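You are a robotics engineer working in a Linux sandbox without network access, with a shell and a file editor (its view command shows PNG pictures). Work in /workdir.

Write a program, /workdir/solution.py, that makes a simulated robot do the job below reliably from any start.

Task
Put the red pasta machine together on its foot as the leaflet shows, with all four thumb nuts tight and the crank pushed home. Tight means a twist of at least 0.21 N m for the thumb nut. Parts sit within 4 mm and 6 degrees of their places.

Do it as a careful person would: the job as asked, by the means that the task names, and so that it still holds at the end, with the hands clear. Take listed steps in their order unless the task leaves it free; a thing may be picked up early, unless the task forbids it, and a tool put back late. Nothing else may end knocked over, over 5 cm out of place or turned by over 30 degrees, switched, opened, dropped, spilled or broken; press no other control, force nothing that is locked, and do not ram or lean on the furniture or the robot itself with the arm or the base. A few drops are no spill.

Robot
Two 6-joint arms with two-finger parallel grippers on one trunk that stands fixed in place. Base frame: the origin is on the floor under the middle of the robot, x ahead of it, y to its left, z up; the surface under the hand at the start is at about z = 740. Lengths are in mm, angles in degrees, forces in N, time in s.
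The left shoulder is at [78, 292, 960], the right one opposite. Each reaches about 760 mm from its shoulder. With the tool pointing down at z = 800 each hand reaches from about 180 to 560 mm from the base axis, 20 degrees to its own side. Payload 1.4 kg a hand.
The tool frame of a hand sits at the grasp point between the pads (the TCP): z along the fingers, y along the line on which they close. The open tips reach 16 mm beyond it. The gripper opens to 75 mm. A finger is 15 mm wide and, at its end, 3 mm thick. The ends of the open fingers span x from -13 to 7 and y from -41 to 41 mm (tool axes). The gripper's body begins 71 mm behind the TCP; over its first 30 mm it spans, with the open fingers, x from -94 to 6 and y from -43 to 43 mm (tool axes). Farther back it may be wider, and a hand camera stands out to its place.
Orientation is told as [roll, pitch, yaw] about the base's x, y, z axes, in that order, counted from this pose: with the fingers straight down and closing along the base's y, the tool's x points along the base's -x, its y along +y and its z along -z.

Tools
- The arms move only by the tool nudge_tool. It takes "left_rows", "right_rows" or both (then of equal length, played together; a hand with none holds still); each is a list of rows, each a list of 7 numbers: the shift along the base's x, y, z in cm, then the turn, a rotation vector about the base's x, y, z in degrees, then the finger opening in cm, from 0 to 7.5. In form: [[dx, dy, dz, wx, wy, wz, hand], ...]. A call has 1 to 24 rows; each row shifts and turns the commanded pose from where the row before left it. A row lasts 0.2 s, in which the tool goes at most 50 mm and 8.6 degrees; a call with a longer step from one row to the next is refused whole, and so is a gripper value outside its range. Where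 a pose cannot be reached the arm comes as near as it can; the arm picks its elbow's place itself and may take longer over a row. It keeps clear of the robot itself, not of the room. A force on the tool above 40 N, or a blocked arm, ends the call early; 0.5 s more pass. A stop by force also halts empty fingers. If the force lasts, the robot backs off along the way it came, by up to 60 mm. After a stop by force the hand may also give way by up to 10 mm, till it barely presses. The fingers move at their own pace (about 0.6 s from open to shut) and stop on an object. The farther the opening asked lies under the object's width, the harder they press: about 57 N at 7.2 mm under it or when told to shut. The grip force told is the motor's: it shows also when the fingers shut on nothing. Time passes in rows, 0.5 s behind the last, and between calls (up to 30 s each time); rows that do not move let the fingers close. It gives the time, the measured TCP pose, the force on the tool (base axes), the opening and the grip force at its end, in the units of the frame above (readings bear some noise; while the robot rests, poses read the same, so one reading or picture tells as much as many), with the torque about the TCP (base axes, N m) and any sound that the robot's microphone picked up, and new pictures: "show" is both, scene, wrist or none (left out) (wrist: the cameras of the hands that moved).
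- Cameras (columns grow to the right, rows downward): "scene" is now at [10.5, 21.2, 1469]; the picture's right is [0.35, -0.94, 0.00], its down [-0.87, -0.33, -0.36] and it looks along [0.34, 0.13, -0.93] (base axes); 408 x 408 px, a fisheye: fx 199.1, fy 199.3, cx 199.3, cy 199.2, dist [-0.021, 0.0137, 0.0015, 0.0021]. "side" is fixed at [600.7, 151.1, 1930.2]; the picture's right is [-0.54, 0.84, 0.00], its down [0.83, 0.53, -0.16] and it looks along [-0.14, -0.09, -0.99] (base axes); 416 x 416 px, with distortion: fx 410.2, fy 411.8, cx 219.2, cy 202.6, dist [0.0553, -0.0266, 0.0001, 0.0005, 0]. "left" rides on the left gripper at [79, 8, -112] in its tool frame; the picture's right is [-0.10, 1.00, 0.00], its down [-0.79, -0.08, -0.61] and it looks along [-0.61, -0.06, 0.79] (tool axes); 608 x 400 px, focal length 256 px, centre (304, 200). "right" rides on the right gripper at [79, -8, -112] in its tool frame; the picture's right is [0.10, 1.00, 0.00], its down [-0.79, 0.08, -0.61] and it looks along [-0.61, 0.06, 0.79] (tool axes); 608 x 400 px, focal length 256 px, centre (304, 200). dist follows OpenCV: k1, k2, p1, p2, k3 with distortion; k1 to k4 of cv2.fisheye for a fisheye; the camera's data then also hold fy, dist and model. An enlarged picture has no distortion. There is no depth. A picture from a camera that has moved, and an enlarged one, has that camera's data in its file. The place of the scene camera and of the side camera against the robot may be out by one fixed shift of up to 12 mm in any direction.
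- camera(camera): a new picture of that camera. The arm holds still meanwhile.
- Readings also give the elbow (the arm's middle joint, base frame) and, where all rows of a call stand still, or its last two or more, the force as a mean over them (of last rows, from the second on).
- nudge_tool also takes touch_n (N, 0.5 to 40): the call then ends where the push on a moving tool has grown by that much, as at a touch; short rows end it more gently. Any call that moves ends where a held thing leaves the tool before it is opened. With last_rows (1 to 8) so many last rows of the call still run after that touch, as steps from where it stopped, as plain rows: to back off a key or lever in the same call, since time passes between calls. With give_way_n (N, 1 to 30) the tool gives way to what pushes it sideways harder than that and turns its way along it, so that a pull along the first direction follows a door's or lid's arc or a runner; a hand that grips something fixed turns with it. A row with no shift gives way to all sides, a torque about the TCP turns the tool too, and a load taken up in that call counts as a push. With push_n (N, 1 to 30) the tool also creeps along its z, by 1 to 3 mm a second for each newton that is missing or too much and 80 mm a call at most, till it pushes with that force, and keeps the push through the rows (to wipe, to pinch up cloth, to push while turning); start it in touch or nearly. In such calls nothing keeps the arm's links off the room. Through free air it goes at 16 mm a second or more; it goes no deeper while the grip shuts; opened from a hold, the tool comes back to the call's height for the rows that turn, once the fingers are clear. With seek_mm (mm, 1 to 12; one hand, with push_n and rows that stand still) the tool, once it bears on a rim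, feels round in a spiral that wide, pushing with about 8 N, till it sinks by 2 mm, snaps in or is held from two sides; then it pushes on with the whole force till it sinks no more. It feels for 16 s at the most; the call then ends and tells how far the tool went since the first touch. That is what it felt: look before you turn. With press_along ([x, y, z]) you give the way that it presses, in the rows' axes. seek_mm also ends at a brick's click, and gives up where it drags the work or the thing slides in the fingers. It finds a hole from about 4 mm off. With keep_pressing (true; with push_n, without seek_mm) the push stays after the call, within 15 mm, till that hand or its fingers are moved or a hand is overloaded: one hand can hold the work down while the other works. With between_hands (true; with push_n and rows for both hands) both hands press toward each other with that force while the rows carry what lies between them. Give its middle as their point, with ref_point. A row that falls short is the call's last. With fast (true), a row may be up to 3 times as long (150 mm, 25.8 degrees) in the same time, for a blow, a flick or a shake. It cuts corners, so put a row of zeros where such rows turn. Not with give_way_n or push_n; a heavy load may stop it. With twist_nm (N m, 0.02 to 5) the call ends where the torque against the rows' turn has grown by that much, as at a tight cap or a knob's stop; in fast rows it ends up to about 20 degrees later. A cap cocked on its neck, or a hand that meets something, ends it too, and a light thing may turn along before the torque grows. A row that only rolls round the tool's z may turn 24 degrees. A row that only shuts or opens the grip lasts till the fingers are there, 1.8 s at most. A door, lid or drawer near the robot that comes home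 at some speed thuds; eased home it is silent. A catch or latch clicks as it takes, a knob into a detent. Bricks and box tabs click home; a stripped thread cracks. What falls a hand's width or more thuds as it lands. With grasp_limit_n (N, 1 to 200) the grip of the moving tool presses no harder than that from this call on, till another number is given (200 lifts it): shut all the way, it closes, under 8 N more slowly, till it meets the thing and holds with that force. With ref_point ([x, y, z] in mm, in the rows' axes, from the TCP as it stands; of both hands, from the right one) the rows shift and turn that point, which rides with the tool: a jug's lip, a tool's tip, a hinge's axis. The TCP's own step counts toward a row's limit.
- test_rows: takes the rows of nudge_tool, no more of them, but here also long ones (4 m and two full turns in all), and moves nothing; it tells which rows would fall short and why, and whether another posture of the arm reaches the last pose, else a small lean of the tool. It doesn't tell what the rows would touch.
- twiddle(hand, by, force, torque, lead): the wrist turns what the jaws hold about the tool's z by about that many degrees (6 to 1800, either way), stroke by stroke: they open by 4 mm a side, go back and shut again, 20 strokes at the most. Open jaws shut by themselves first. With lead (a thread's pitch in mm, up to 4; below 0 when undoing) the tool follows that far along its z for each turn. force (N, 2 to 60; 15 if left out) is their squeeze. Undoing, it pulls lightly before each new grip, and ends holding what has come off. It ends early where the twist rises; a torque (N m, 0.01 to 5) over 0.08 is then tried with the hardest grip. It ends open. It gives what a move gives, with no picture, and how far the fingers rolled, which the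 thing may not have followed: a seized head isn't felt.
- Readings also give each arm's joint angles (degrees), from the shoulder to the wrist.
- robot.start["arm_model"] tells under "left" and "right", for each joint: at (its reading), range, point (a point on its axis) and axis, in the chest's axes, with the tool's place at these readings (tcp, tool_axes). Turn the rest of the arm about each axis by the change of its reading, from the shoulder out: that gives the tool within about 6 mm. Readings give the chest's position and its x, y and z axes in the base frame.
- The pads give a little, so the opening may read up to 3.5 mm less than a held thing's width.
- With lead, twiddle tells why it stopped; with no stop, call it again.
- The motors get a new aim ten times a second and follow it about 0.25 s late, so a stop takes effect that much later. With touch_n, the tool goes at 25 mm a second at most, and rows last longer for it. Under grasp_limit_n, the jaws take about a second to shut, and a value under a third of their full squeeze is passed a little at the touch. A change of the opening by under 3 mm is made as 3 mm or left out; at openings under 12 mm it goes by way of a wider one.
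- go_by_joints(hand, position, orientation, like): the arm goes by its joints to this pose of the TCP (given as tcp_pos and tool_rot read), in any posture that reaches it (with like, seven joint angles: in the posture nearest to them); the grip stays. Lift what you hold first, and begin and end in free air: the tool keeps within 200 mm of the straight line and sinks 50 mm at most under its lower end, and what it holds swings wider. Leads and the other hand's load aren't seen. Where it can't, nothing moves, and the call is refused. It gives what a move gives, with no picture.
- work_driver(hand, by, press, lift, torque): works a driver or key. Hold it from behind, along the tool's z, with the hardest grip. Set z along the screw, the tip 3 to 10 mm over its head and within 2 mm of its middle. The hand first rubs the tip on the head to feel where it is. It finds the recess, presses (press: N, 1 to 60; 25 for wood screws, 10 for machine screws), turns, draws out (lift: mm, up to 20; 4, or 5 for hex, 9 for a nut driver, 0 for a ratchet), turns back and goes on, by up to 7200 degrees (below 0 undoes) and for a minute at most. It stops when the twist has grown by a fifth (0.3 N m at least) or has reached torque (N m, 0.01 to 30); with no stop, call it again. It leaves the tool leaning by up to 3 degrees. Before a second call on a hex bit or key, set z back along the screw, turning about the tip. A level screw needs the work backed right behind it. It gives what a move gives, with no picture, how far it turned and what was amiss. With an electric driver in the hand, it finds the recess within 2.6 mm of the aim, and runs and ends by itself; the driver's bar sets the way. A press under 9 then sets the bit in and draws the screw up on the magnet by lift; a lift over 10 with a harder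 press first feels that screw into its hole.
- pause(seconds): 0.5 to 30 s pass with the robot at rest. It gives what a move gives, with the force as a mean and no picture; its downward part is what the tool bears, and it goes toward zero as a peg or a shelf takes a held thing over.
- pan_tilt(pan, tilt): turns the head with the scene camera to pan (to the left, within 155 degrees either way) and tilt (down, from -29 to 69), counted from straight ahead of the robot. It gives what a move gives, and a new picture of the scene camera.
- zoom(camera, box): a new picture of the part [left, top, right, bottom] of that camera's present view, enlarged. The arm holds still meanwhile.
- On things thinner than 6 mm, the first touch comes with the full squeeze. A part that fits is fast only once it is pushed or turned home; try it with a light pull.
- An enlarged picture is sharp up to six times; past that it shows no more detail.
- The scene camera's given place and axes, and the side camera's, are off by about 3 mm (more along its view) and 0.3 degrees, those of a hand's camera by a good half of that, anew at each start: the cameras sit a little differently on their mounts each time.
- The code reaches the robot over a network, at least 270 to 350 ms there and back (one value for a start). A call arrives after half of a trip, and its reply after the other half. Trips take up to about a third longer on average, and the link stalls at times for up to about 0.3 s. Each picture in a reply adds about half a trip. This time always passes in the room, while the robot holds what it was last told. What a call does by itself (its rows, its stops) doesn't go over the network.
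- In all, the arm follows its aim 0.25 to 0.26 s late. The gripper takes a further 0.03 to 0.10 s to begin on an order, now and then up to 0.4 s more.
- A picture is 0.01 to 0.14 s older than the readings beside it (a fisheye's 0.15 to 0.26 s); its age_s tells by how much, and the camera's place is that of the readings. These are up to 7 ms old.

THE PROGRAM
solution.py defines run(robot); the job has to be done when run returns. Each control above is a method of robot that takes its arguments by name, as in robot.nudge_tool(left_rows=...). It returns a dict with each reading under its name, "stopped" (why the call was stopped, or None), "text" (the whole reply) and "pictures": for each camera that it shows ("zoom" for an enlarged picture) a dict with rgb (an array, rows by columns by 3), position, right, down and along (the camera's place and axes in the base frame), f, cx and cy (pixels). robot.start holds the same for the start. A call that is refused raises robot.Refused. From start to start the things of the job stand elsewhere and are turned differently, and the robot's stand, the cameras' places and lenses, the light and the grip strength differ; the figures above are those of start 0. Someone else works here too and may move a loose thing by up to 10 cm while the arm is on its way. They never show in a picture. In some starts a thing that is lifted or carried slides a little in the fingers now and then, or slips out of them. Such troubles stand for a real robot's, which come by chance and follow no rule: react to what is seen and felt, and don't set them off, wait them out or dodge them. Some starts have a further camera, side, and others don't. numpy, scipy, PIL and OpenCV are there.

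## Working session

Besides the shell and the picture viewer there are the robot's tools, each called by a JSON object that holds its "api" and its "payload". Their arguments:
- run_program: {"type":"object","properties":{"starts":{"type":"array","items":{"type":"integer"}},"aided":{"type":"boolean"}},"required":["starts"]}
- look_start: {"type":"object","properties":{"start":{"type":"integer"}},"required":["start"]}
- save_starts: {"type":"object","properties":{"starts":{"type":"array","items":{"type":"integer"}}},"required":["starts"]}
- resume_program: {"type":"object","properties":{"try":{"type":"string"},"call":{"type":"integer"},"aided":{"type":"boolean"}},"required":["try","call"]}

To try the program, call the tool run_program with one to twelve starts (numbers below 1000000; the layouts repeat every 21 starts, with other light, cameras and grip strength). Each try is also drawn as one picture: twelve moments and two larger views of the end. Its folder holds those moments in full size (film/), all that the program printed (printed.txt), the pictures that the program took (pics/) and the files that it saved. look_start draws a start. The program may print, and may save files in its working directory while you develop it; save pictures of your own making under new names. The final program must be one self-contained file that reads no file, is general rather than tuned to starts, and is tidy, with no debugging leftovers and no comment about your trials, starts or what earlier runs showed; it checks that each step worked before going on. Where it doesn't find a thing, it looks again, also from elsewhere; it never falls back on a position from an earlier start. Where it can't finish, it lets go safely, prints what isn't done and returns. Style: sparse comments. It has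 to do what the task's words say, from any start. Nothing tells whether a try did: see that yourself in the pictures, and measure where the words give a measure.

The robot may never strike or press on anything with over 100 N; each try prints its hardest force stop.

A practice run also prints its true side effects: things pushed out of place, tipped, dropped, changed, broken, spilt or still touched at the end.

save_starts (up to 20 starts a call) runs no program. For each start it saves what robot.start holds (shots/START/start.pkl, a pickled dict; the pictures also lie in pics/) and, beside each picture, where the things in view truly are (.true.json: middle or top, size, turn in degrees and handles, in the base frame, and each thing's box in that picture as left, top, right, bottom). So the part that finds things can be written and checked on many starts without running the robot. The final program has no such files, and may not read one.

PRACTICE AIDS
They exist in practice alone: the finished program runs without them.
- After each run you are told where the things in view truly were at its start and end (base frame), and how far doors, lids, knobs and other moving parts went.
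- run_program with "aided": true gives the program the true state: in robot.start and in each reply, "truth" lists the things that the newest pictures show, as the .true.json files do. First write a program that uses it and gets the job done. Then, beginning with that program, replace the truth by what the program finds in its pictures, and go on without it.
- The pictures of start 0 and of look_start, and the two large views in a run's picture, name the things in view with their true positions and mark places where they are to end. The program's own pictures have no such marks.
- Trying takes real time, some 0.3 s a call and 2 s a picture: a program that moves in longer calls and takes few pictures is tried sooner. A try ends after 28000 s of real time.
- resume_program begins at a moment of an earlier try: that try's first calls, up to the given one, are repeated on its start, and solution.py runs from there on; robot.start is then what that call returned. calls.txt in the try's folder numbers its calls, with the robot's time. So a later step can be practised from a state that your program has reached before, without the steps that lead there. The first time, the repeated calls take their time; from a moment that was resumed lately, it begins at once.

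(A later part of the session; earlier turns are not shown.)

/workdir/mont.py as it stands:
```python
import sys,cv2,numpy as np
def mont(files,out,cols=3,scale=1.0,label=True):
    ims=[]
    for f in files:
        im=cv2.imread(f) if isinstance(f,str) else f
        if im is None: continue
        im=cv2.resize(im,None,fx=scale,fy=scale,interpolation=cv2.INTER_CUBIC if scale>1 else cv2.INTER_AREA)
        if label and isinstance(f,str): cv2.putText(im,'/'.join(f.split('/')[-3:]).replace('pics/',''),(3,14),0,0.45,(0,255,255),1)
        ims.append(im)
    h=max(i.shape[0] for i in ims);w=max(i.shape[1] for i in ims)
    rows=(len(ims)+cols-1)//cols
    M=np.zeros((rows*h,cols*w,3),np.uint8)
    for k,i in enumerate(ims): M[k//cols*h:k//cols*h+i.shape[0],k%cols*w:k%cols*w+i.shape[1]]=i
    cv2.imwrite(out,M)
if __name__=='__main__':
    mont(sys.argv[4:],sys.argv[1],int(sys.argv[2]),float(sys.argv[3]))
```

View /workdir/v/a.png

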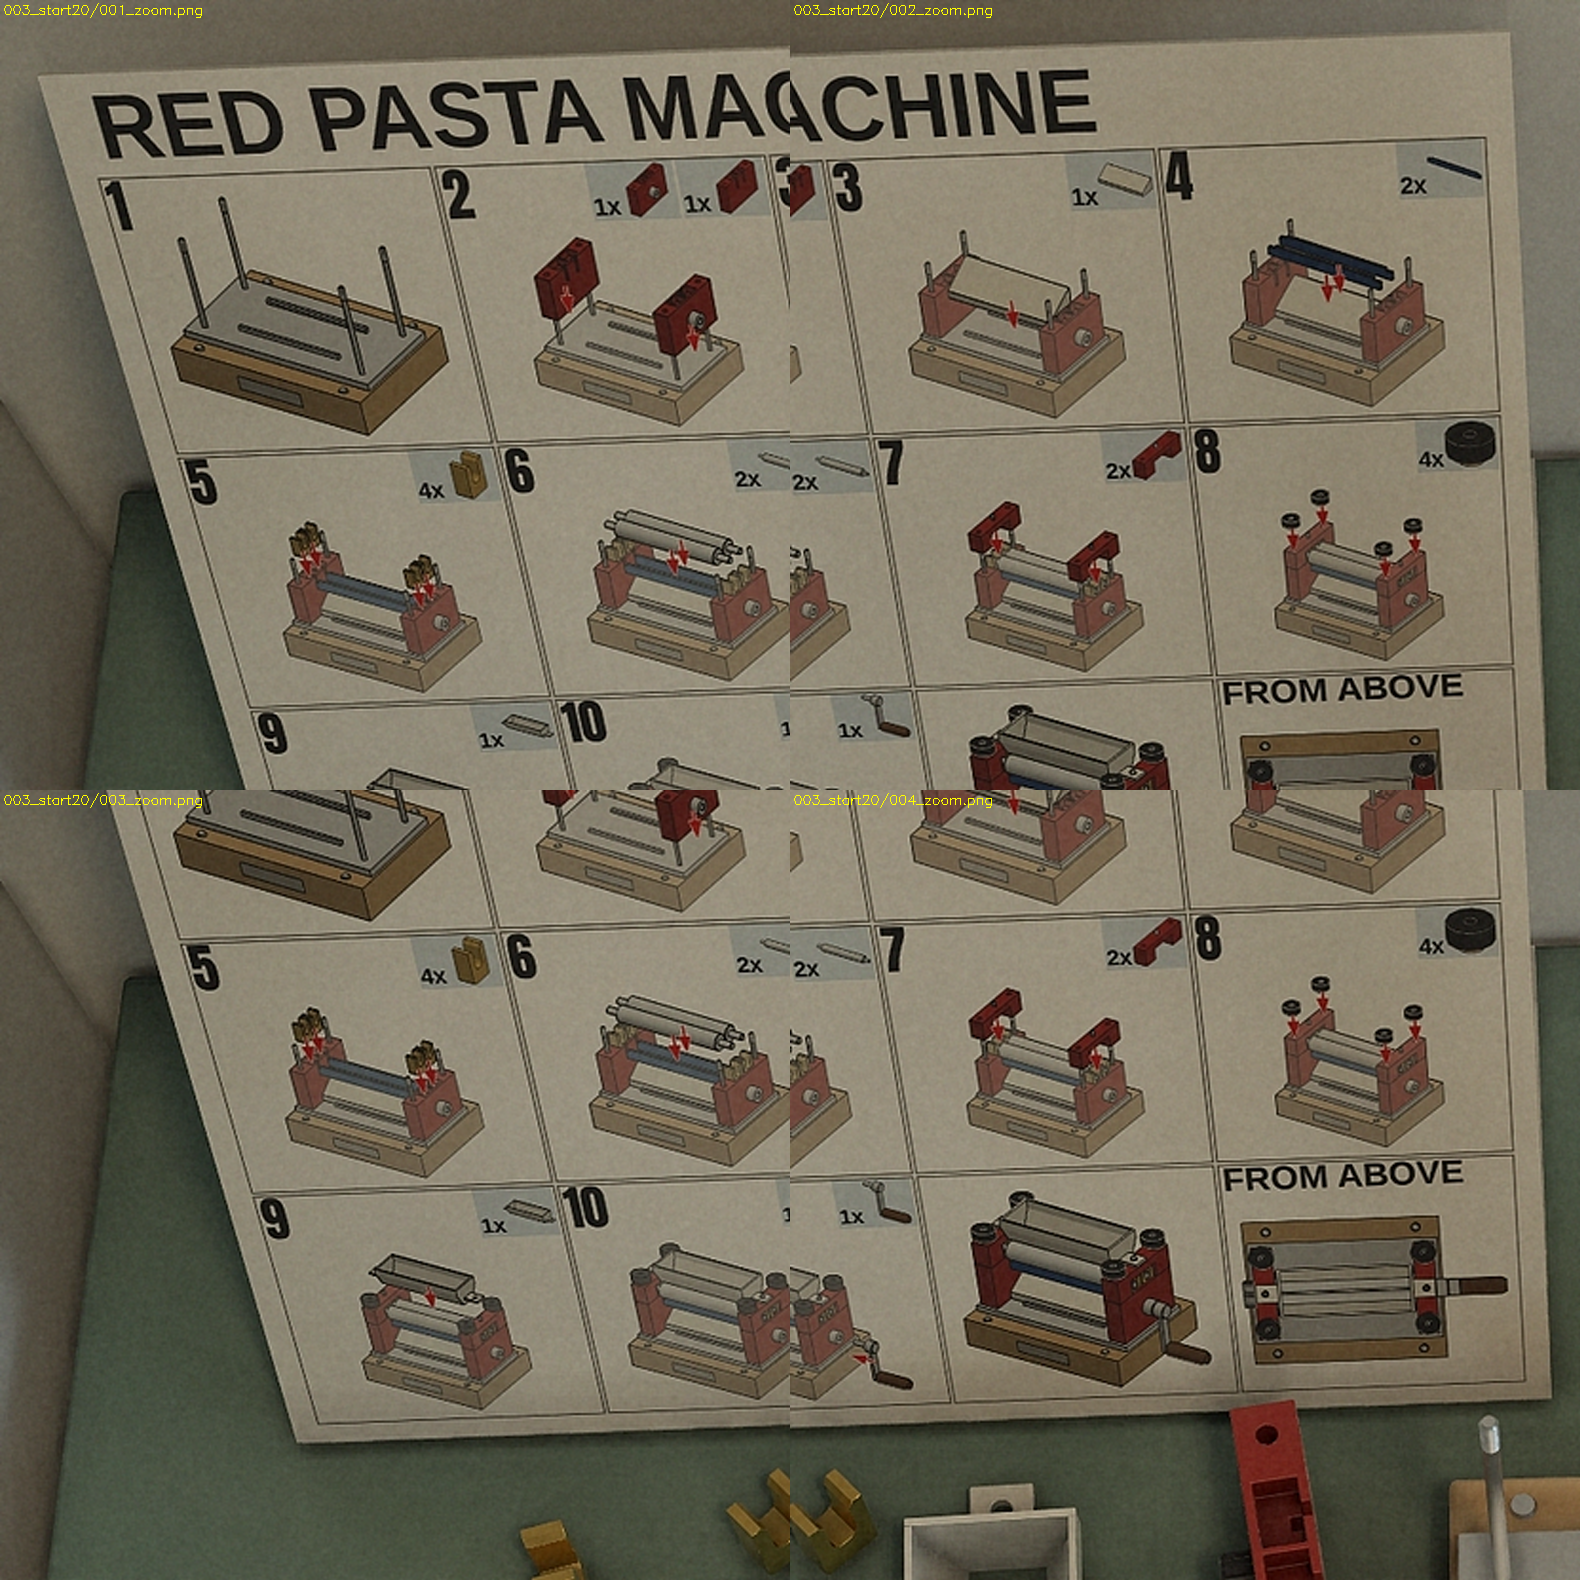

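View /workdir/runs/003_start20/film.png

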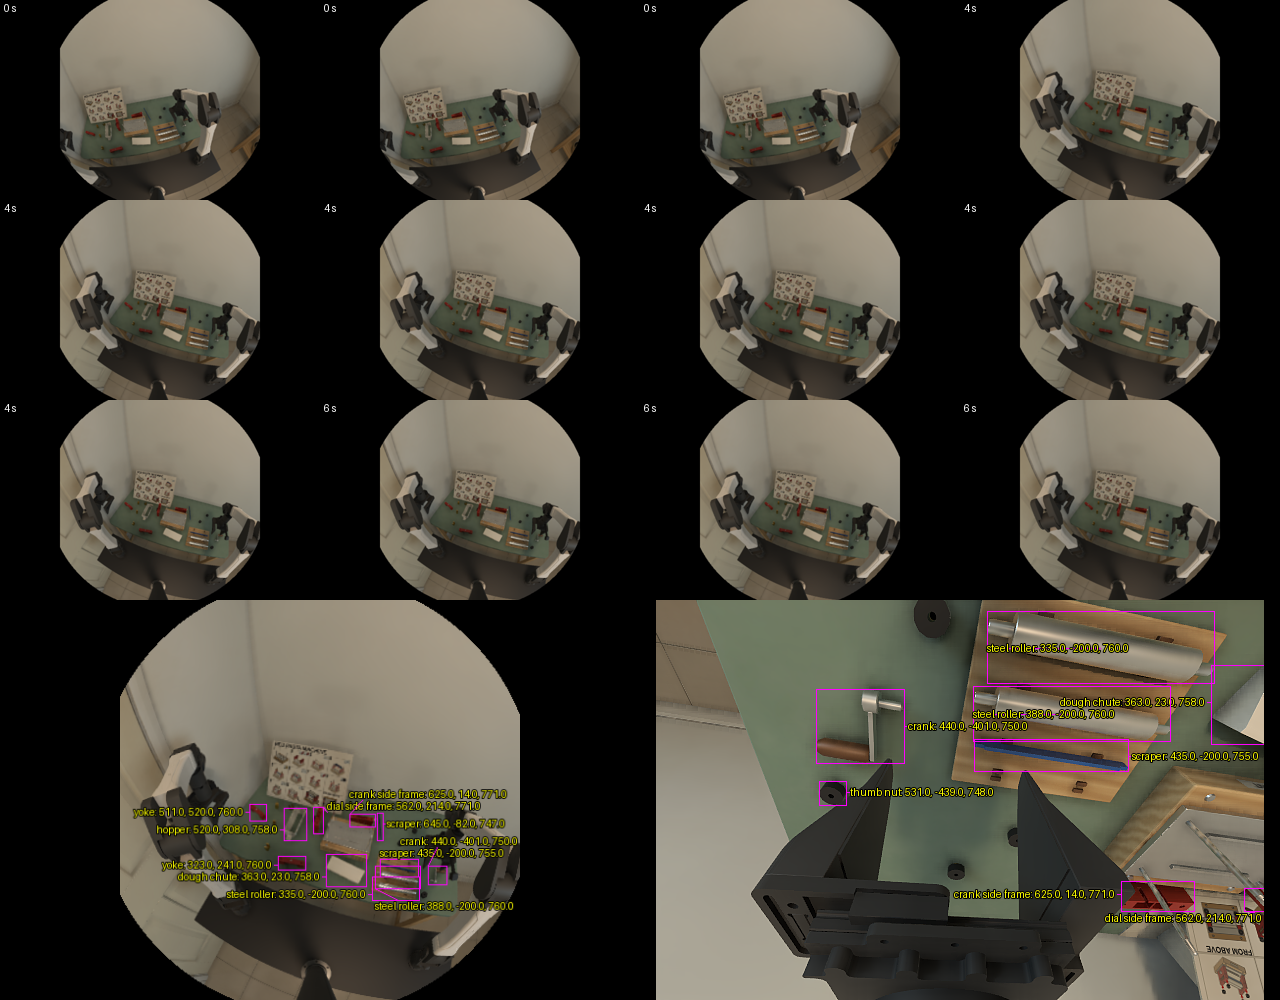

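```bash
cd /workdir; cat > truth.py <<'E'
import json,glob,pickle,collections,numpy as np
def truth(s):
    out={}
    for f in glob.glob(f'/workdir/shots/{s}/pics/*.true.json'):
        for t in json.load(open(f))['things']:
            out[(t['name'],tuple(t['centre']))]=t
    return list(out.values())
if __name__=='__main__':
    by=collections.defaultdict(list)
    for s in range(40):
        for t in truth(s): by[t['name']].append((s,t))
    for n,l in by.items():
        print(n,len(l),set(tuple(t['size']) for s,t in l),set(t['tilt'] for s,t in l),set(tuple(t['foot_top_z']) for s,t in l), set(k for s,t in l for k in t))
        c=np.array([t['centre'] for s,t in l]); print('   ',c.min(0),c.max(0))
        print('   ',[(s,int(t['centre'][0]),int(t['centre'][1]),int(t['yaw'])) for s,t in l if s<21 and n not in('brass bearing',)])
    for s in range(40):
        d=pickle.load(open(f'shots/{s}/start.pkl','rb'))
        print(s,d['left_tcp_pos'],d['right_tcp_pos'],d['head pan, tilt'],d['chest position'],list(d['pictures']),d['pictures']['left']['f'],d['pictures']['scene']['f'],d['pictures']['scene']['rgb'].shape,d['pictures']['left']['rgb'].shape)
E
python3 truth.py
```

```text
dial side frame 40 {(34.0, 110.0, 62.0)} {0} {(740.0, 802.0)} {'name', 'size', 'foot_top_z', 'box', 'tilt', 'yaw', 'centre'}
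    [349. -44. 771.] [720. 374. 771.]
    [(0, 530, 374, 106), (1, 535, 146, 53), (2, 504, 65, -137), (3, 543, 158, 131), (4, 459, 165, -177), (5, 720, -44, -121), (6, 524, 119, 172), (7, 407, 163, -104), (8, 474, 198, -116), (9, 530, 46, 104), (10, 536, 135, -94), (11, 546, 189, -80), (12, 503, 174, 95), (13, 517, 290, -60), (14, 592, 88, -170), (15, 349, 215, 14), (16, 661, 52, -58), (17, 716, 2, -72), (18, 568, 171, -166), (19, 373, 163, 99), (20, 562, 214, -82)]
crank side frame 40 {(34.0, 110.0, 62.0)} {0} {(740.0, 802.0)} {'name', 'size', 'foot_top_z', 'box', 'tilt', 'yaw', 'centre'}
    [ 542. -541.  771.] [755.  14. 771.]
    [(0, 599, -124, -90), (1, 673, -126, 91), (2, 683, -541, 62), (3, 755, -211, 85), (4, 563, -275, -98), (5, 542, -499, 4), (6, 687, -300, -95), (7, 683, -232, 70), (8, 716, -306, 63), (9, 546, -459, -177), (10, 596, -511, -120), (11, 597, -156, 97), (12, 564, -430, -157), (13, 695, -206, 178), (14, 692, -248, -177), (15, 734, -20, -60), (16, 750, -93, 47), (17, 703, -228, -92), (18, 737, -163, 92), (19, 577, -412, 161), (20, 625, 14, 7)]
dough chute 40 {(149.0, 52.0, 36.0)} {0} {(740.0, 776.0)} {'name', 'size', 'foot_top_z', 'box', 'tilt', 'yaw', 'centre'}
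    [ 318. -149.  758.] [674. 119. 758.]
    [(0, 318, 35, 91), (1, 353, 65, -5), (2, 369, -78, -103), (3, 344, 31, -124), (4, 349, 84, 70), (5, 350, -2, 14), (6, 356, -1, 83), (7, 352, -56, -8), (8, 402, 18, 89), (9, 353, -87, 1), (10, 674, -149, 123), (11, 359, 28, -113), (12, 377, 50, -112), (13, 386, 119, -83), (14, 354, -126, 102), (15, 342, 26, 118), (16, 396, 105, -87), (17, 353, 110, -77), (18, 371, 50, -107), (19, 356, 46, -178), (20, 363, 23, -101)]
scraper 80 {(166.0, 4.0, 15.0)} {0, 3, 4, 5, 7} {(740.0, 764.0), (740.0, 766.0), (740.0, 768.0), (748.0, 763.0), (740.0, 755.0)} {'name', 'size', 'foot_top_z', 'box', 'tilt', 'yaw', 'centre'}
    [ 326. -494.  747.] [746. 113. 755.]
    [(0, 477, -108, 89), (0, 628, -379, -163), (1, 420, -238, -97), (1, 490, -287, -62), (2, 736, -225, -144), (2, 476, -209, -180), (3, 349, -119, 16), (3, 488, -494, 9), (4, 588, -173, -29), (4, 566, -415, 6), (5, 746, -167, -48), (5, 537, -195, 159), (6, 700, -177, -93), (6, 519, -247, 90), (7, 644, -127, 178), (7, 643, -389, -90), (8, 425, -270, -89), (8, 462, -269, -89), (9, 642, -153, -74), (9, 470, -311, -91), (10, 544, -274, 110), (10, 342, -132, -137), (11, 427, -259, -87), (11, 602, -358, -56), (12, 709, -140, 165), (12, 466, -201, -82), (13, 641, -64, -125), (13, 497, -203, -8), (14, 422, -334, -83), (14, 569, -298, 96), (15, 674, -247, 171), (15, 536, -297, 5), (16, 326, 113, -75), (16, 560, -378, 40), (17, 370, -262, 90), (17, 688, -73, 170), (18, 736, 0, -76), (18, 513, -274, -165), (19, 675, -238, 24), (19, 457, -318, -88), (20, 435, -200, -90), (20, 645, -82, -168)]
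steel roller 80 {(186.0, 25.0, 25.0)} {0, 1, 35, 11, 12} {(746.0, 775.0), (733.0, 786.0), (736.0, 778.0), (748.0, 773.0), (740.0, 765.0), (736.0, 780.0)} {'name', 'size', 'foot_top_z', 'box', 'tilt', 'yaw', 'centre'}
    [ 281. -455.  752.] [ 699. -128.  760.]
    [(0, 350, -161, -91), (0, 403, -162, -91), (1, 300, -356, 89), (1, 373, -232, -97), (2, 318, -445, -74), (2, 388, -350, -90), (3, 331, -258, -90), (3, 384, -257, -90), (4, 281, -128, 92), (4, 388, -250, -90), (5, 305, -204, -95), (5, 411, -232, -96), (6, 328, -281, -88), (6, 381, -279, -88), (7, 319, -261, -91), (7, 468, -277, -16), (8, 325, -271, -89), (8, 699, -153, -6), (9, 330, -455, 82), (9, 386, -309, -91), (10, 335, -300, -90), (10, 388, -300, -90), (11, 327, -264, -87), (11, 380, -261, -87), (12, 342, -328, 87), (12, 383, -213, -82), (13, 311, -162, -93), (13, 364, -165, -93), (14, 323, -345, -83), (14, 376, -339, -83), (15, 322, -257, -94), (15, 375, -261, -94), (16, 354, -170, -87), (16, 407, -168, -87), (17, 293, -140, -91), (17, 403, -213, -89), (18, 341, -262, -87), (18, 393, -259, -87), (19, 321, -322, -88), (19, 373, -320, -88), (20, 335, -200, -90), (20, 388, -200, -90)]
yoke 80 {(22.0, 110.0, 41.0)} {0} {(740.0, 781.0)} {'name', 'size', 'foot_top_z', 'box', 'tilt', 'yaw', 'centre'}
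    [295. 104. 760.] [641. 604. 760.]
    [(0, 501, 477, 2), (0, 295, 255, -1), (1, 529, 265, 98), (1, 552, 345, -66), (2, 566, 344, 61), (2, 402, 430, -86), (3, 343, 313, 5), (3, 511, 283, 158), (4, 465, 520, 101), (4, 561, 145, 73), (5, 520, 216, -25), (5, 337, 187, 173), (6, 532, 239, -108), (6, 496, 483, 90), (7, 495, 499, -47), (7, 538, 168, 62), (8, 359, 397, -179), (8, 537, 327, 82), (9, 549, 147, -96), (9, 317, 104, -30), (10, 559, 199, -99), (10, 343, 321, 104), (11, 314, 280, -11), (11, 594, 527, 77), (12, 555, 492, -64), (12, 558, 317, -95), (13, 458, 604, -53), (13, 641, 576, -79), (14, 545, 380, -110), (14, 520, 224, -9), (15, 535, 357, 26), (15, 455, 512, -85), (16, 568, 262, -3), (16, 532, 566, -110), (17, 511, 217, 112), (17, 509, 337, -4), (18, 505, 164, -8), (18, 410, 446, 157), (19, 544, 190, -102), (19, 513, 318, -101), (20, 511, 520, -19), (20, 323, 241, -171)]
brass bearing 159 {(14.0, 23.0, 30.0)} {0} {(740.0, 770.0)} {'name', 'size', 'foot_top_z', 'box', 'tilt', 'yaw', 'centre'}
    [300.  11. 755.] [716. 530. 755.]
    []
hopper 40 {(194.0, 58.0, 36.0)} {0} {(740.0, 776.0)} {'name', 'size', 'foot_top_z', 'box', 'tilt', 'yaw', 'centre'}
    [323.  69. 758.] [520. 378. 758.]
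    [(0, 387, 239, -110), (1, 373, 273, -87), (2, 328, 132, 77), (3, 425, 281, -90), (4, 367, 366, -83), (5, 417, 199, 79), (6, 415, 200, -87), (7, 376, 323, -88), (8, 347, 210, -79), (9, 447, 217, -91), (10, 370, 166, -55), (11, 433, 363, -88), (12, 403, 348, -94), (13, 323, 354, 85), (14, 380, 69, 161), (15, 499, 217, -160), (16, 421, 285, -17), (17, 394, 378, 89), (18, 411, 252, -79), (19, 343, 305, 85), (20, 520, 308, -178)]
crank 40 {(86.0, 20.0, 78.0)} {90} {(740.0, 760.0)} {'name', 'size', 'foot_top_z', 'box', 'tilt', 'yaw', 'centre'}
    [ 366. -572.  750.] [ 515. -336.  750.]
    [(0, 406, -336, -108), (1, 431, -453, -95), (2, 515, -572, -56), (3, 435, -418, -86), (4, 366, -426, -77), (5, 451, -425, -103), (6, 442, -514, -104), (7, 407, -445, -88), (8, 511, -441, -98), (9, 462, -508, -79), (10, 470, -496, -84), (11, 476, -460, -112), (12, 444, -381, -90), (13, 431, -355, -83), (14, 459, -519, -103), (15, 371, -438, -82), (16, 410, -392, -79), (17, 369, -438, -84), (18, 438, -442, -60), (19, 421, -533, -86), (20, 440, -401, -91)]
thumb nut 41 {(28.0, 28.0, 17.0)} {0} {(740.0, 757.0)} {'name', 'size', 'foot_top_z', 'box', 'tilt', 'yaw', 'centre'}
    [ 342. -460.  748.] [743.  75. 748.]
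    [(0, 632, 75, -105), (1, 542, -163, 79), (2, 593, -395, 173), (3, 647, -50, 56), (4, 571, -352, 6), (5, 695, -319, -46), (6, 629, -212, -3), (7, 743, -43, 61), (8, 622, 6, 29), (9, 538, -254, -47), (10, 613, -259, 86), (11, 393, -98, -10), (11, 743, -452, -133), (12, 704, 20, -141), (13, 675, -336, -56), (14, 661, -355, -135), (15, 660, -105, -152), (16, 616, -33, 50), (17, 562, -401, 145), (18, 631, -152, 24), (19, 342, -460, -96), (20, 531, -439, -143)]
0 [272.0, 191.3, 1024.0] [398.7, -300.5, 883.5] [20.5, 68.8] [0.0, 0.2, 960.1] ['scene', 'right', 'left', 'side'] 256.2 199.1 (408, 408, 3) (400, 608, 3)
1 [299.6, 144.7, 1023.8] [278.7, -436.8, 1020.0] [-20.7, 53.1] [0.0, 0.1, 960.1] ['scene', 'right', 'left', 'side'] 256.2 199.1 (408, 408, 3) (400, 608, 3)
2 [258.5, 81.4, 1025.4] [277.5, -190.0, 1022.5] [6.3, 49.2] [-0.1, 0.1, 959.8] ['scene', 'right', 'left', 'side'] 256.2 199.1 (408, 408, 3) (400, 608, 3)
3 [250.0, 479.8, 1020.8] [276.7, -445.4, 1020.0] [-19.8, 68.8] [-0.1, 0.0, 960.2] ['scene', 'right', 'left', 'side'] 256.2 199.1 (408, 408, 3) (400, 608, 3)
4 [294.6, 154.1, 1023.7] [399.3, -301.9, 883.4] [-11.1, 50.3] [0.1, 0.1, 959.9] ['scene', 'right', 'left', 'side'] 256.2 199.1 (408, 408, 3) (400, 608, 3)
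5 [268.0, 451.6, 1019.9] [292.5, -159.1, 1023.9] [-0.2, 62.1] [-0.2, 0.0, 960.2] ['scene', 'right', 'left', 'side'] 256.2 199.1 (408, 408, 3) (400, 608, 3)
6 [255.7, 105.3, 1022.7] [303.0, -144.9, 1023.6] [-12.3, 46.7] [0.1, 0.1, 960.1] ['scene', 'right', 'left', 'side'] 256.2 199.1 (408, 408, 3) (400, 608, 3)
7 [260.2, 461.4, 1020.5] [301.4, -153.1, 1029.5] [-3.9, 44.7] [-0.1, -0.0, 959.9] ['scene', 'right', 'left', 'side'] 256.2 199.1 (408, 408, 3) (400, 608, 3)
8 [279.8, 179.4, 1024.8] [278.1, -444.2, 1020.7] [11.2, 55.1] [-0.1, 0.1, 960.0] ['scene', 'right', 'left', 'side'] 256.2 199.1 (408, 408, 3) (400, 608, 3)
9 [307.7, 295.9, 1022.2] [320.1, -233.3, 1023.7] [-29.2, 58.0] [0.1, 0.1, 959.9] ['scene', 'right', 'left', 'side'] 256.2 199.1 (408, 408, 3) (400, 608, 3)
10 [256.5, 100.5, 1024.4] [288.1, -170.5, 1023.4] [-9.5, 68.8] [0.1, 0.0, 960.0] ['scene', 'right', 'left', 'side'] 256.2 199.1 (408, 408, 3) (400, 608, 3)
11 [301.0, 142.3, 1023.8] [271.3, -449.9, 1020.4] [4.1, 68.8] [0.0, -0.1, 960.0] ['scene', 'right', 'left', 'side'] 256.2 199.1 (408, 408, 3) (400, 608, 3)
12 [316.4, 243.8, 1023.4] [285.8, -428.0, 1020.1] [-15.0, 54.6] [0.1, 0.1, 960.0] ['scene', 'right', 'left', 'side'] 256.2 199.1 (408, 408, 3) (400, 608, 3)
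13 [209.1, 502.8, 1021.5] [400.4, -302.8, 883.9] [-14.5, 66.8] [0.3, -0.1, 959.9] ['scene', 'right', 'left', 'side'] 256.2 199.1 (408, 408, 3) (400, 608, 3)
14 [266.8, 72.0, 1023.1] [246.8, -478.0, 1021.2] [5.4, 63.0] [0.0, 0.2, 959.9] ['scene', 'right', 'left', 'side'] 256.2 199.1 (408, 408, 3) (400, 608, 3)
15 [274.4, 192.7, 1023.9] [285.8, -428.1, 1020.3] [-4.6, 68.8] [-0.1, 0.1, 960.1] ['scene', 'right', 'left', 'side'] 256.2 199.1 (408, 408, 3) (400, 608, 3)
16 [312.4, 243.9, 1023.2] [399.2, -299.9, 882.8] [-6.1, 61.0] [-0.0, 0.0, 960.0] ['scene', 'right', 'left', 'side'] 256.2 199.1 (408, 408, 3) (400, 608, 3)
17 [285.3, 173.6, 1025.1] [272.8, -447.1, 1018.8] [-13.2, 68.8] [-0.0, -0.0, 959.9] ['scene', 'right', 'left', 'side'] 256.2 199.1 (408, 408, 3) (400, 608, 3)
18 [282.0, 183.1, 1023.4] [273.3, -444.0, 1019.5] [4.4, 48.9] [0.0, -0.1, 960.0] ['scene', 'right', 'left', 'side'] 256.2 199.1 (408, 408, 3) (400, 608, 3)
19 [247.3, 113.4, 1024.3] [302.1, -141.6, 1024.5] [-27.0, 68.8] [-0.1, 0.1, 959.8] ['scene', 'right', 'left', 'side'] 256.2 199.1 (408, 408, 3) (400, 608, 3)
20 [237.0, 492.5, 1020.6] [399.6, -303.5, 883.3] [-15.3, 41.7] [-0.1, -0.2, 960.0] ['scene', 'right', 'left', 'side'] 256.2 199.1 (408, 408, 3) (400, 608, 3)
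21 [277.6, 184.0, 1023.8] [399.0, -305.3, 883.4] [10.5, 44.7] [0.0, -0.0, 960.1] ['scene', 'right', 'left', 'side'] 256.2 199.1 (408, 408, 3) (400, 608, 3)
22 [243.7, 484.1, 1028.5] [281.4, -438.3, 1020.9] [-8.9, 66.4] [-0.1, 0.0, 959.9] ['scene', 'right', 'left', 'side'] 256.2 199.1 (408, 408, 3) (400, 608, 3)
23 [308.5, 295.1, 1023.1] [320.8, -234.7, 1022.9] [4.4, 58.8] [0.0, -0.0, 960.0] ['scene', 'right', 'left', 'side'] 256.2 199.1 (408, 408, 3) (400, 608, 3)
24 [247.9, 479.9, 1020.8] [398.7, -301.5, 883.1] [-7.5, 68.8] [-0.0, -0.3, 959.9] ['scene', 'right', 'left', 'side'] 256.2 199.1 (408, 408, 3) (400, 608, 3)
25 [284.1, 181.6, 1023.5] [278.5, -433.9, 1019.4] [0.1, 56.8] [-0.3, -0.1, 960.2] ['scene', 'right', 'left', 'side'] 256.2 199.1 (408, 408, 3) (400, 608, 3)
26 [249.7, 103.6, 1025.2] [251.2, -469.4, 1019.7] [7.4, 68.8] [0.0, 0.1, 960.1] ['scene', 'right', 'left', 'side'] 256.2 199.1 (408, 408, 3) (400, 608, 3)
27 [293.4, 169.6, 1022.5] [265.8, -449.8, 1017.9] [6.2, 68.8] [-0.0, -0.0, 959.8] ['scene', 'right', 'left', 'side'] 256.2 199.1 (408, 408, 3) (400, 608, 3)
28 [260.5, 461.4, 1020.9] [293.3, -156.3, 1024.5] [1.0, 41.5] [-0.1, -0.0, 960.0] ['scene', 'right', 'left', 'side'] 256.2 199.1 (408, 408, 3) (400, 608, 3)
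29 [296.7, 156.8, 1023.9] [279.8, -440.3, 1020.3] [3.1, 68.8] [-0.1, -0.0, 959.9] ['scene', 'right', 'left', 'side'] 256.2 199.1 (408, 408, 3) (400, 608, 3)
30 [307.3, 303.4, 1019.7] [232.8, -492.1, 1023.9] [-25.2, 65.6] [-0.1, -0.0, 960.0] ['scene', 'right', 'left', 'side'] 256.2 199.1 (408, 408, 3) (400, 608, 3)
31 [269.5, 448.3, 1019.8] [288.0, -175.8, 1023.2] [2.6, 52.2] [0.0, 0.1, 960.2] ['scene', 'right', 'left', 'side'] 256.2 199.1 (408, 408, 3) (400, 608, 3)
32 [293.7, 161.6, 1023.1] [271.7, -449.9, 1023.7] [10.0, 44.3] [0.1, 0.1, 959.9] ['scene', 'right', 'left', 'side'] 256.2 199.1 (408, 408, 3) (400, 608, 3)
33 [278.2, 194.5, 1023.6] [285.0, -431.2, 1019.1] [-18.6, 68.8] [0.1, 0.0, 960.0] ['scene', 'right', 'left', 'side'] 256.2 199.1 (408, 408, 3) (400, 608, 3)
34 [214.0, 507.5, 1022.7] [400.1, -300.6, 883.9] [29.8, 68.8] [0.0, 0.1, 959.9] ['scene', 'right', 'left', 'side'] 256.2 199.1 (408, 408, 3) (400, 608, 3)
35 [308.7, 301.9, 1019.5] [246.8, -482.8, 1021.2] [-24.6, 57.1] [-0.1, -0.1, 960.0] ['scene', 'right', 'left', 'side'] 256.2 199.1 (408, 408, 3) (400, 608, 3)
36 [304.6, 151.5, 1024.9] [284.4, -430.9, 1020.0] [5.4, 50.0] [-0.1, -0.0, 960.0] ['scene', 'right', 'left', 'side'] 256.2 199.1 (408, 408, 3) (400, 608, 3)
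37 [306.2, 255.1, 1023.5] [399.4, -304.9, 882.7] [26.9, 68.8] [0.2, -0.1, 960.0] ['scene', 'right', 'left', 'side'] 256.2 199.1 (408, 408, 3) (400, 608, 3)
38 [299.7, 142.8, 1026.1] [272.9, -447.0, 1018.7] [21.4, 68.8] [0.0, 0.0, 959.9] ['scene', 'right', 'left', 'side'] 256.2 199.1 (408, 408, 3) (400, 608, 3)
39 [282.7, 172.1, 1024.9] [274.3, -447.0, 1019.7] [16.6, 61.1] [-0.0, 0.1, 960.0] ['scene', 'right', 'left', 'side'] 256.2 199.1 (408, 408, 3) (400, 608, 3)
```

```bash
cd /workdir; python3 -c "
from truth import *
for s in (0,21,1,22):
    print(s,sorted((t['name'][:6],t['centre'][:2],t['yaw']) for t in truth(s)))
"; python3 mont.py v/a.png 4 1 shots/{0..11}/pics/000_scene.png; python3 mont.py v/b.png 3 1 shots/{1,4,7,9,13,16}/pics/000_right.png shots/{1,4,7,9,13,16}/pics/000_left.png
```

```text
0 [('brass ', [325.0, 382.0], 50.0), ('brass ', [434.0, 491.0], -103.0), ('brass ', [508.0, 282.0], -43.0), ('brass ', [573.0, 527.0], -40.0), ('crank', [406.0, -336.0], -108.0), ('crank ', [599.0, -124.0], -90.0), ('dial s', [530.0, 374.0], 106.0), ('dough ', [318.0, 35.0], 91.0), ('hopper', [387.0, 239.0], -110.0), ('scrape', [477.0, -108.0], 89.0), ('scrape', [628.0, -379.0], -163.0), ('steel ', [350.0, -161.0], -91.0), ('steel ', [403.0, -162.0], -91.0), ('thumb ', [632.0, 75.0], -105.0), ('yoke', [295.0, 255.0], -1.0), ('yoke', [501.0, 477.0], 2.0)]
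21 [('brass ', [325.0, 382.0], 50.0), ('brass ', [434.0, 491.0], -103.0), ('brass ', [508.0, 282.0], -43.0), ('brass ', [573.0, 527.0], -40.0), ('crank', [406.0, -336.0], -108.0), ('crank ', [599.0, -124.0], -90.0), ('dial s', [530.0, 374.0], 106.0), ('dough ', [318.0, 35.0], 91.0), ('hopper', [387.0, 239.0], -110.0), ('scrape', [477.0, -108.0], 89.0), ('scrape', [628.0, -379.0], -163.0), ('steel ', [350.0, -161.0], -91.0), ('steel ', [403.0, -162.0], -91.0), ('thumb ', [632.0, 75.0], -105.0), ('yoke', [295.0, 255.0], -1.0), ('yoke', [501.0, 477.0], 2.0)]
1 [('brass ', [315.0, 162.0], -176.0), ('brass ', [375.0, 414.0], -71.0), ('brass ', [470.0, 420.0], -119.0), ('brass ', [530.0, 468.0], -51.0), ('crank', [431.0, -453.0], -95.0), ('crank ', [673.0, -126.0], 91.0), ('dial s', [535.0, 146.0], 53.0), ('dough ', [353.0, 65.0], -5.0), ('hopper', [373.0, 273.0], -87.0), ('scrape', [420.0, -238.0], -97.0), ('scrape', [490.0, -287.0], -62.0), ('steel ', [300.0, -356.0], 89.0), ('steel ', [373.0, -232.0], -97.0), ('thumb ', [542.0, -163.0], 79.0), ('yoke', [529.0, 265.0], 98.0), ('yoke', [552.0, 345.0], -66.0)]
22 [('brass ', [315.0, 162.0], -176.0), ('brass ', [375.0, 414.0], -71.0), ('brass ', [470.0, 420.0], -119.0), ('brass ', [530.0, 468.0], -51.0), ('crank', [431.0, -453.0], -95.0), ('crank ', [673.0, -126.0], 91.0), ('dial s', [535.0, 146.0], 53.0), ('dough ', [353.0, 65.0], -5.0), ('hopper', [373.0, 273.0], -87.0), ('scrape', [420.0, -238.0], -97.0), ('scrape', [490.0, -287.0], -62.0), ('steel ', [300.0, -356.0], 89.0), ('steel ', [373.0, -232.0], -97.0), ('thumb ', [542.0, -163.0], 79.0), ('yoke', [529.0, 265.0], 98.0), ('yoke', [552.0, 345.0], -66.0)]
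```

View /workdir/v/b.png

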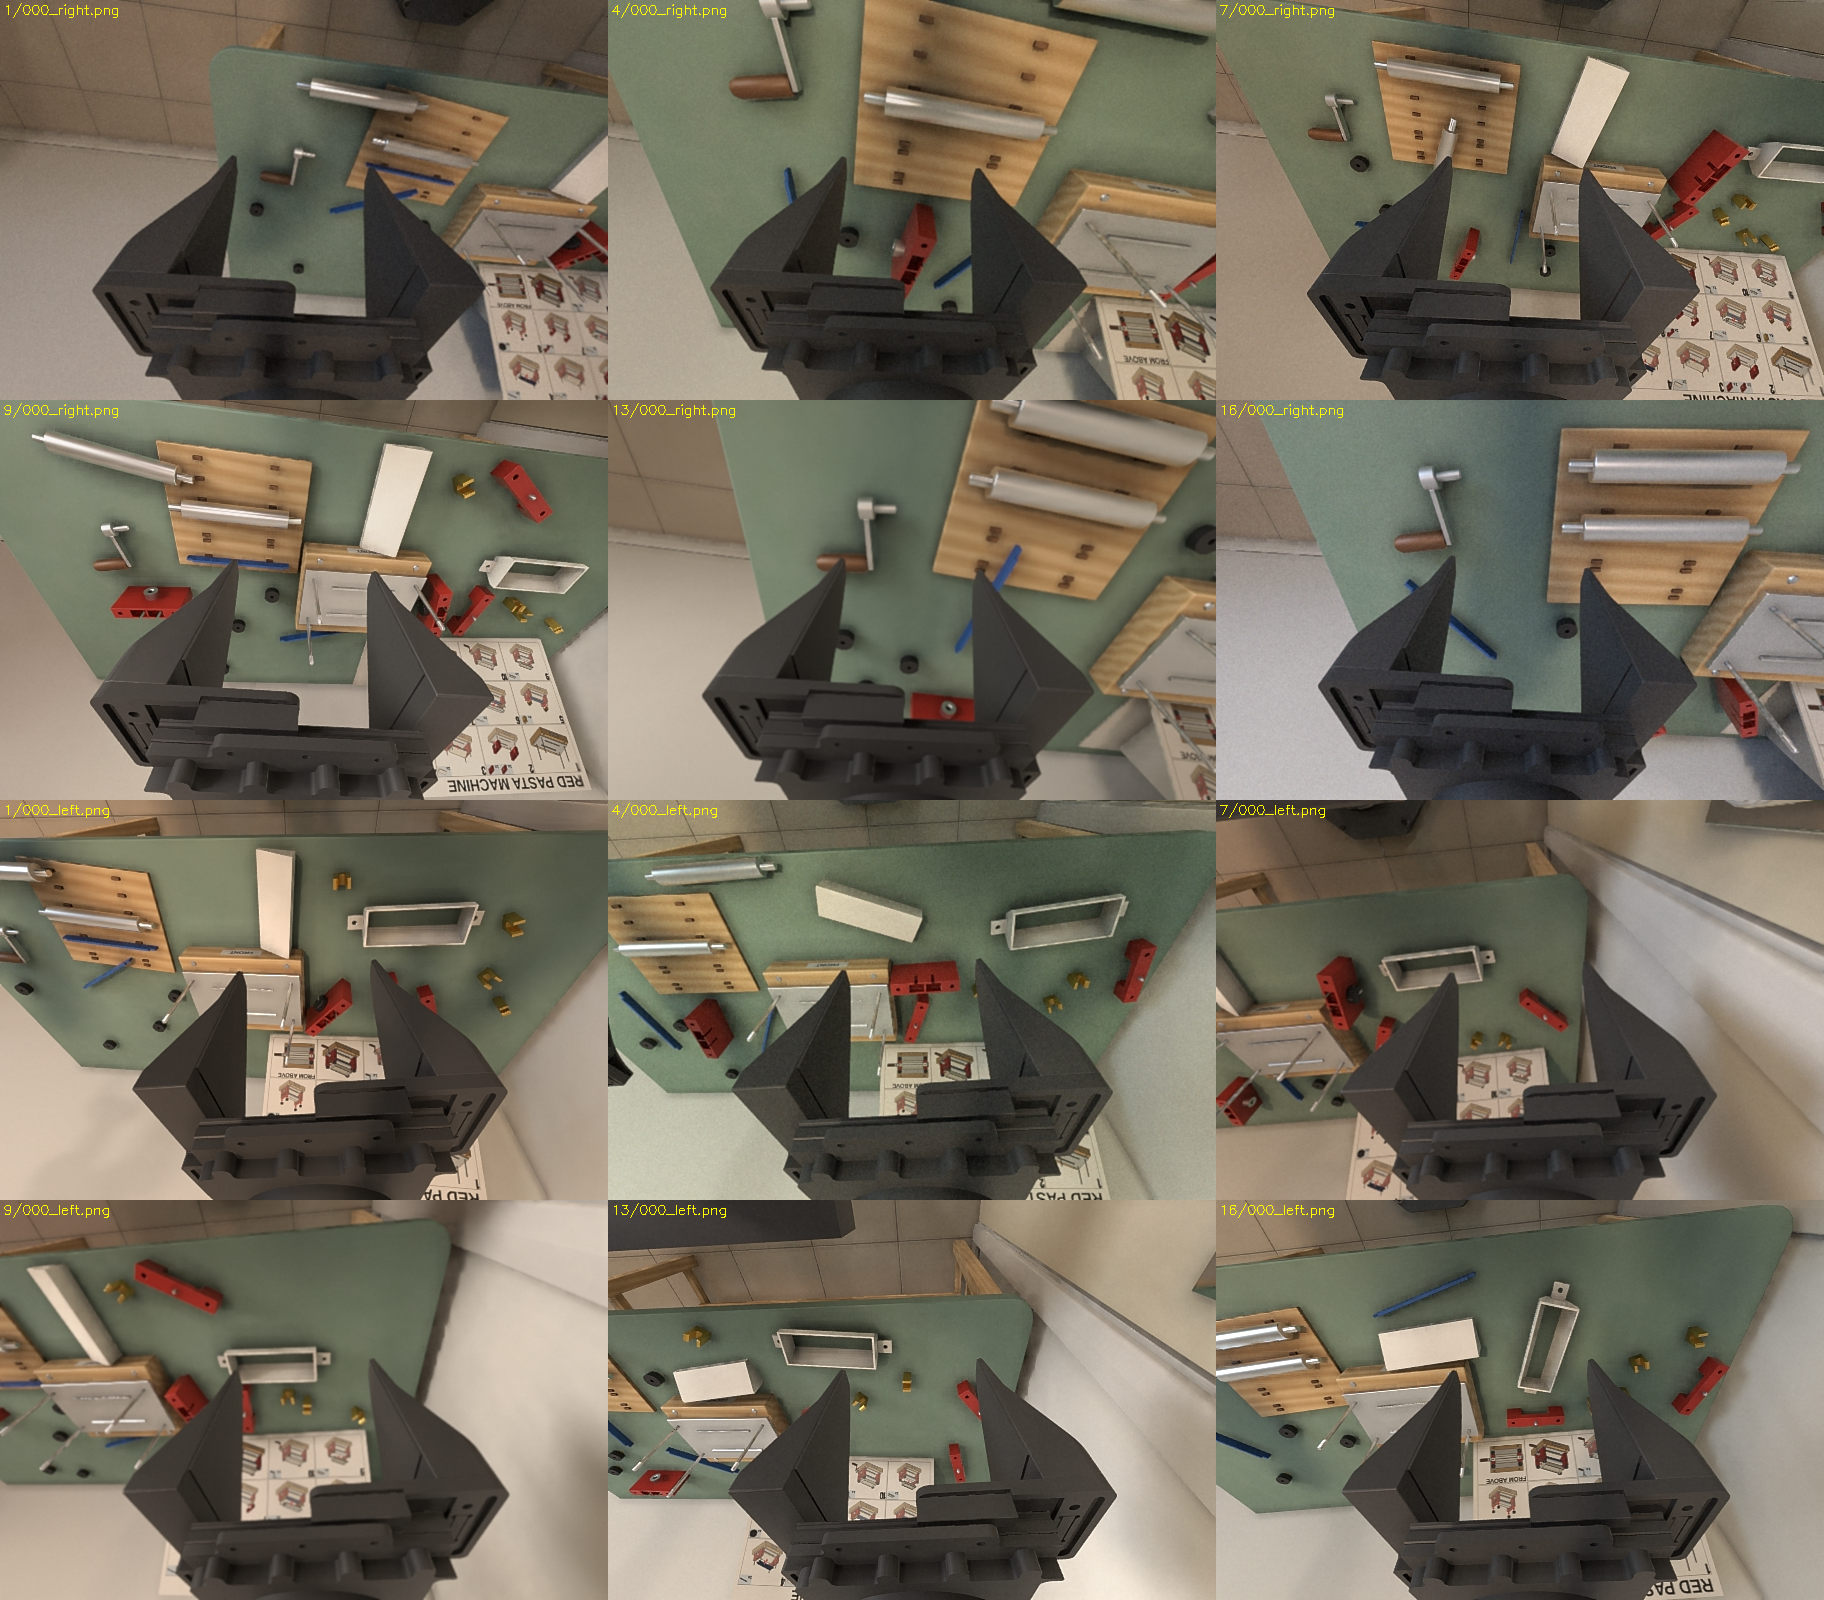

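```bash
cd /workdir; cat > kin0.py <<'E'
import pickle,numpy as np
from scipy.spatial.transform import Rotation as Ro
np.set_printoptions(precision=2,suppress=True,linewidth=160)
def zero(m,q):
    P=[np.array(p) for p in m['point']];A=[np.array(a) for a in m['axis']];t=np.array(m['tcp']);R=np.array(m['tool_axes']).T
    for i in range(7):
        if i==2: continue
        r=Ro.from_rotvec(A[i]/np.linalg.norm(A[i])*np.radians(q[i]-m['at'][i])).as_matrix()
        for j in range(i+1,7): P[j]=P[i]+r@(P[j]-P[i]);A[j]=r@A[j]
        t=P[i]+r@(t-P[i]);R=r@R
    return P,A,t,R
for h in('left','right'):
  L=[]
  for s in range(30):
    m=pickle.load(open(f'shots/{s}/start.pkl','rb'))['arm_model'][h]
    P,A,t,R=zero(m,[0,0,0,90,90,90,0])
    L.append(np.vstack([P,A,t,R]))
  L=np.array(L);print(h);print(np.hstack([L.mean(0),L.std(0)]).round(3))
E
python3 kin0.py
```

```text
left
[[ 60.   300.   -40.9    0.     0.     0.  ]
 [ 80.   299.98  -0.     0.03   0.03   0.  ]
 [ 80.   299.98  -0.     0.03   0.03   0.  ]
 [ 80.   299.96 264.     0.03   0.03   0.03]
 [325.01 299.97 324.     0.03   0.04   0.03]
 [364.51 300.   250.     0.03   0.04   0.03]
 [325.   300.   214.7    0.03   0.03   0.03]
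 [  0.     0.    -1.     0.     0.     0.  ]
 [  0.     1.     0.     0.     0.     0.  ]
 [  0.     0.     0.     0.     0.     0.  ]
 [  0.     1.    -0.     0.     0.     0.  ]
 [  0.     1.    -0.     0.     0.     0.  ]
 [  1.    -0.    -0.     0.     0.     0.  ]
 [  0.     0.     1.     0.     0.     0.  ]
 [280.99 300.    83.7    0.03   0.03   0.03]
 [ -1.     0.    -0.     0.     0.     0.  ]
 [  0.     1.    -0.     0.     0.     0.  ]
 [  0.    -0.    -1.     0.     0.     0.  ]]
right
[[  60.   -300.    -40.9     0.      0.      0.  ]
 [  79.99 -299.99   -0.      0.03    0.03    0.  ]
 [  79.99 -299.99   -0.      0.03    0.03    0.  ]
 [  80.   -299.98  264.01    0.03    0.03    0.03]
 [ 325.01 -299.97  324.      0.03    0.03    0.03]
 [ 364.51 -300.    249.99    0.03    0.03    0.03]
 [ 325.   -300.01  214.7     0.03    0.04    0.04]
 [   0.      0.      1.      0.      0.      0.  ]
 [   0.      1.      0.      0.      0.      0.  ]
 [   0.      0.      0.      0.      0.      0.  ]
 [   0.      1.      0.      0.      0.      0.  ]
 [   0.      1.      0.      0.      0.      0.  ]
 [  -1.      0.      0.      0.      0.      0.  ]
 [  -0.      0.     -1.      0.      0.      0.  ]
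 [ 281.   -299.99   83.7     0.03    0.04    0.03]
 [  -1.      0.     -0.      0.      0.      0.  ]
 [   0.      1.      0.      0.      0.      0.  ]
 [   0.     -0.     -1.      0.      0.      0.  ]]
```

```bash
cd /workdir; cat > kin.py <<'E'
import numpy as np
from scipy.spatial.transform import Rotation as Ro
SIDE={'left':1,'right':-1}
DOWN=np.diag([-1.,1,-1])
LO=np.array([-148,-88,2,-88,2,-118.]);HI=np.array([173,118,175,88,178,118.])
def rx(a): c,s=np.cos(np.radians(a)),np.sin(np.radians(a));return np.array([[1,0,0],[0,c,-s],[0,s,c]])
def ry(a): c,s=np.cos(np.radians(a)),np.sin(np.radians(a));return np.array([[c,0,s],[0,1,0],[-s,0,c]])
def rz(a): c,s=np.cos(np.radians(a)),np.sin(np.radians(a));return np.array([[c,-s,0],[s,c,0],[0,0,1]])
def T(R=np.eye(3),p=(0,0,0)):
    M=np.eye(4);M[:3,:3]=R;M[:3,3]=p;return M
def fk(h,q,frames=False):
    s=SIDE[h]
    A=T(rz(-s*q[0]),(60,300*s,960));B=A@T(ry(q[1]),(20,0,0));C=B@T(ry(q[2]-90),(0,0,264))
    D=C@T(ry(q[3]-90),(245,0,60));E=D@T(rx(s*(q[4]-90)),(0,0,-74));F=E@T(rz(s*q[5]));G=F@T(DOWN,(-44,0,-166.3))
    return (A,B,C,D,E,F,G) if frames else G
def ik(h,M):
    s=SIDE[h];R=M[:3,:3]@DOWN
    W=M[:3,3]-R@[-44,0,-166.3]-[60,300*s,960]
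    a=np.degrees(np.arctan2(W[1],W[0]));Q=rz(-a)@R
    roll=np.degrees(np.arcsin(-Q[1,2]));pitch=np.degrees(np.arctan2(Q[0,2],Q[2,2]));yaw=np.degrees(np.arctan2(Q[1,0],Q[1,1]))
    r=np.hypot(W[0],W[1])-20+74*np.sin(np.radians(pitch));z=W[2]+74*np.cos(np.radians(pitch))
    L=np.hypot(245,60);d=np.hypot(r,z);c=(d*d-264**2-L*L)/(2*264*L)
    if abs(c)>1: return None
    e=np.arccos(c);q2=np.degrees(np.arctan2(r,z)-np.arctan2(L*np.sin(e),264+L*np.cos(e)));q3=np.degrees(e+np.arctan2(60,245))
    return np.array([-s*a,q2,q3,pitch+180-q2-q3,90+s*roll,s*yaw])
if __name__=='__main__':
    import pickle
    for st in range(3):
        d=pickle.load(open(f'shots/{st}/start.pkl','rb'))
        for h in SIDE:
            q=np.delete(d[h+'_joint angles'],2);M=fk(h,q)
            R=Ro.from_euler('xyz',d[h+'_tool_rot'],degrees=True).as_matrix()@DOWN
            print(M[:3,3].round(1),d[h+'_tcp_pos'],np.degrees(Ro.from_matrix(R.T@M[:3,:3]).as_rotvec()).round(2),(ik(h,M)-q).round(3))
    for z in (750,780,820,860,880,900,930,960):
        row=[]
        for tilt in (0,5,10,15,20,30,40,50,60):
          o=[]
          for yaw in (0,90):
            best=0
            for r in range(200,800,2):
                q=ik('right',T(ry(-tilt)@rz(yaw)@DOWN,(60+r,-300,z)))
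                if q is not None and (q>LO+2).all() and (q<HI-2).all() and q[2]>30: best=r
            o.append(best)
          row.append((tilt,*o))
        print(z,row)
E
python3 kin.py
```

```text
[ 271.9  191.1 1024. ] [272.0, 191.3, 1024.0] [0.05 0.01 0.  ] [ 0.  0. -0.  0.  0.  0.]
[ 398.6 -300.5  883.6] [398.7, -300.5, 883.5] [0.01 0.08 0.  ] [ 0.  0.  0. -0.  0.  0.]
[ 299.6  144.6 1024.2] [299.6, 144.7, 1023.8] [-0.01 -0.07  0.01] [ 0. -0.  0. -0.  0.  0.]
[ 279.1 -436.9 1019.9] [278.7, -436.8, 1020.0] [-0.04 -0.08 -0.  ] [ 0.  0. -0. -0.  0.  0.]
[ 258.7   81.6 1025.5] [258.5, 81.4, 1025.4] [0.02 0.04 0.01] [-0.  0. -0.  0.  0.  0.]
[ 277.7 -190.1 1022.2] [277.5, -190.0, 1022.5] [ 0.01 -0.    0.  ] [ 0. -0. -0.  0.  0. -0.]
750 [(0, 486, 528), (5, 506, 548), (10, 528, 570), (15, 548, 590), (20, 570, 610), (30, 612, 648), (40, 650, 682), (50, 686, 710), (60, 714, 728)]
780 [(0, 482, 524), (5, 504, 546), (10, 524, 566), (15, 546, 588), (20, 568, 608), (30, 610, 648), (40, 650, 682), (50, 686, 712), (60, 716, 732)]
820 [(0, 476, 518), (5, 496, 540), (10, 518, 560), (15, 540, 582), (20, 560, 604), (30, 604, 644), (40, 646, 680), (50, 684, 712), (60, 716, 736)]
860 [(0, 466, 508), (5, 486, 530), (10, 508, 552), (15, 530, 574), (20, 552, 594), (30, 596, 636), (40, 638, 676), (50, 678, 710), (60, 712, 736)]
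880 [(0, 460, 502), (5, 480, 524), (10, 502, 546), (15, 522, 568), (20, 544, 590), (30, 590, 632), (40, 634, 672), (50, 674, 706), (60, 710, 734)]
900 [(0, 448, 490), (5, 474, 516), (10, 494, 538), (15, 516, 560), (20, 538, 582), (30, 582, 626), (40, 628, 668), (50, 670, 704), (60, 706, 732)]
930 [(0, 428, 470), (5, 458, 502), (10, 482, 526), (15, 504, 548), (20, 526, 572), (30, 572, 616), (40, 618, 658), (50, 660, 696), (60, 700, 728)]
960 [(0, 398, 440), (5, 434, 480), (10, 466, 512), (15, 488, 534), (20, 510, 558), (30, 558, 604), (40, 604, 648), (50, 650, 688), (60, 692, 722)]
```

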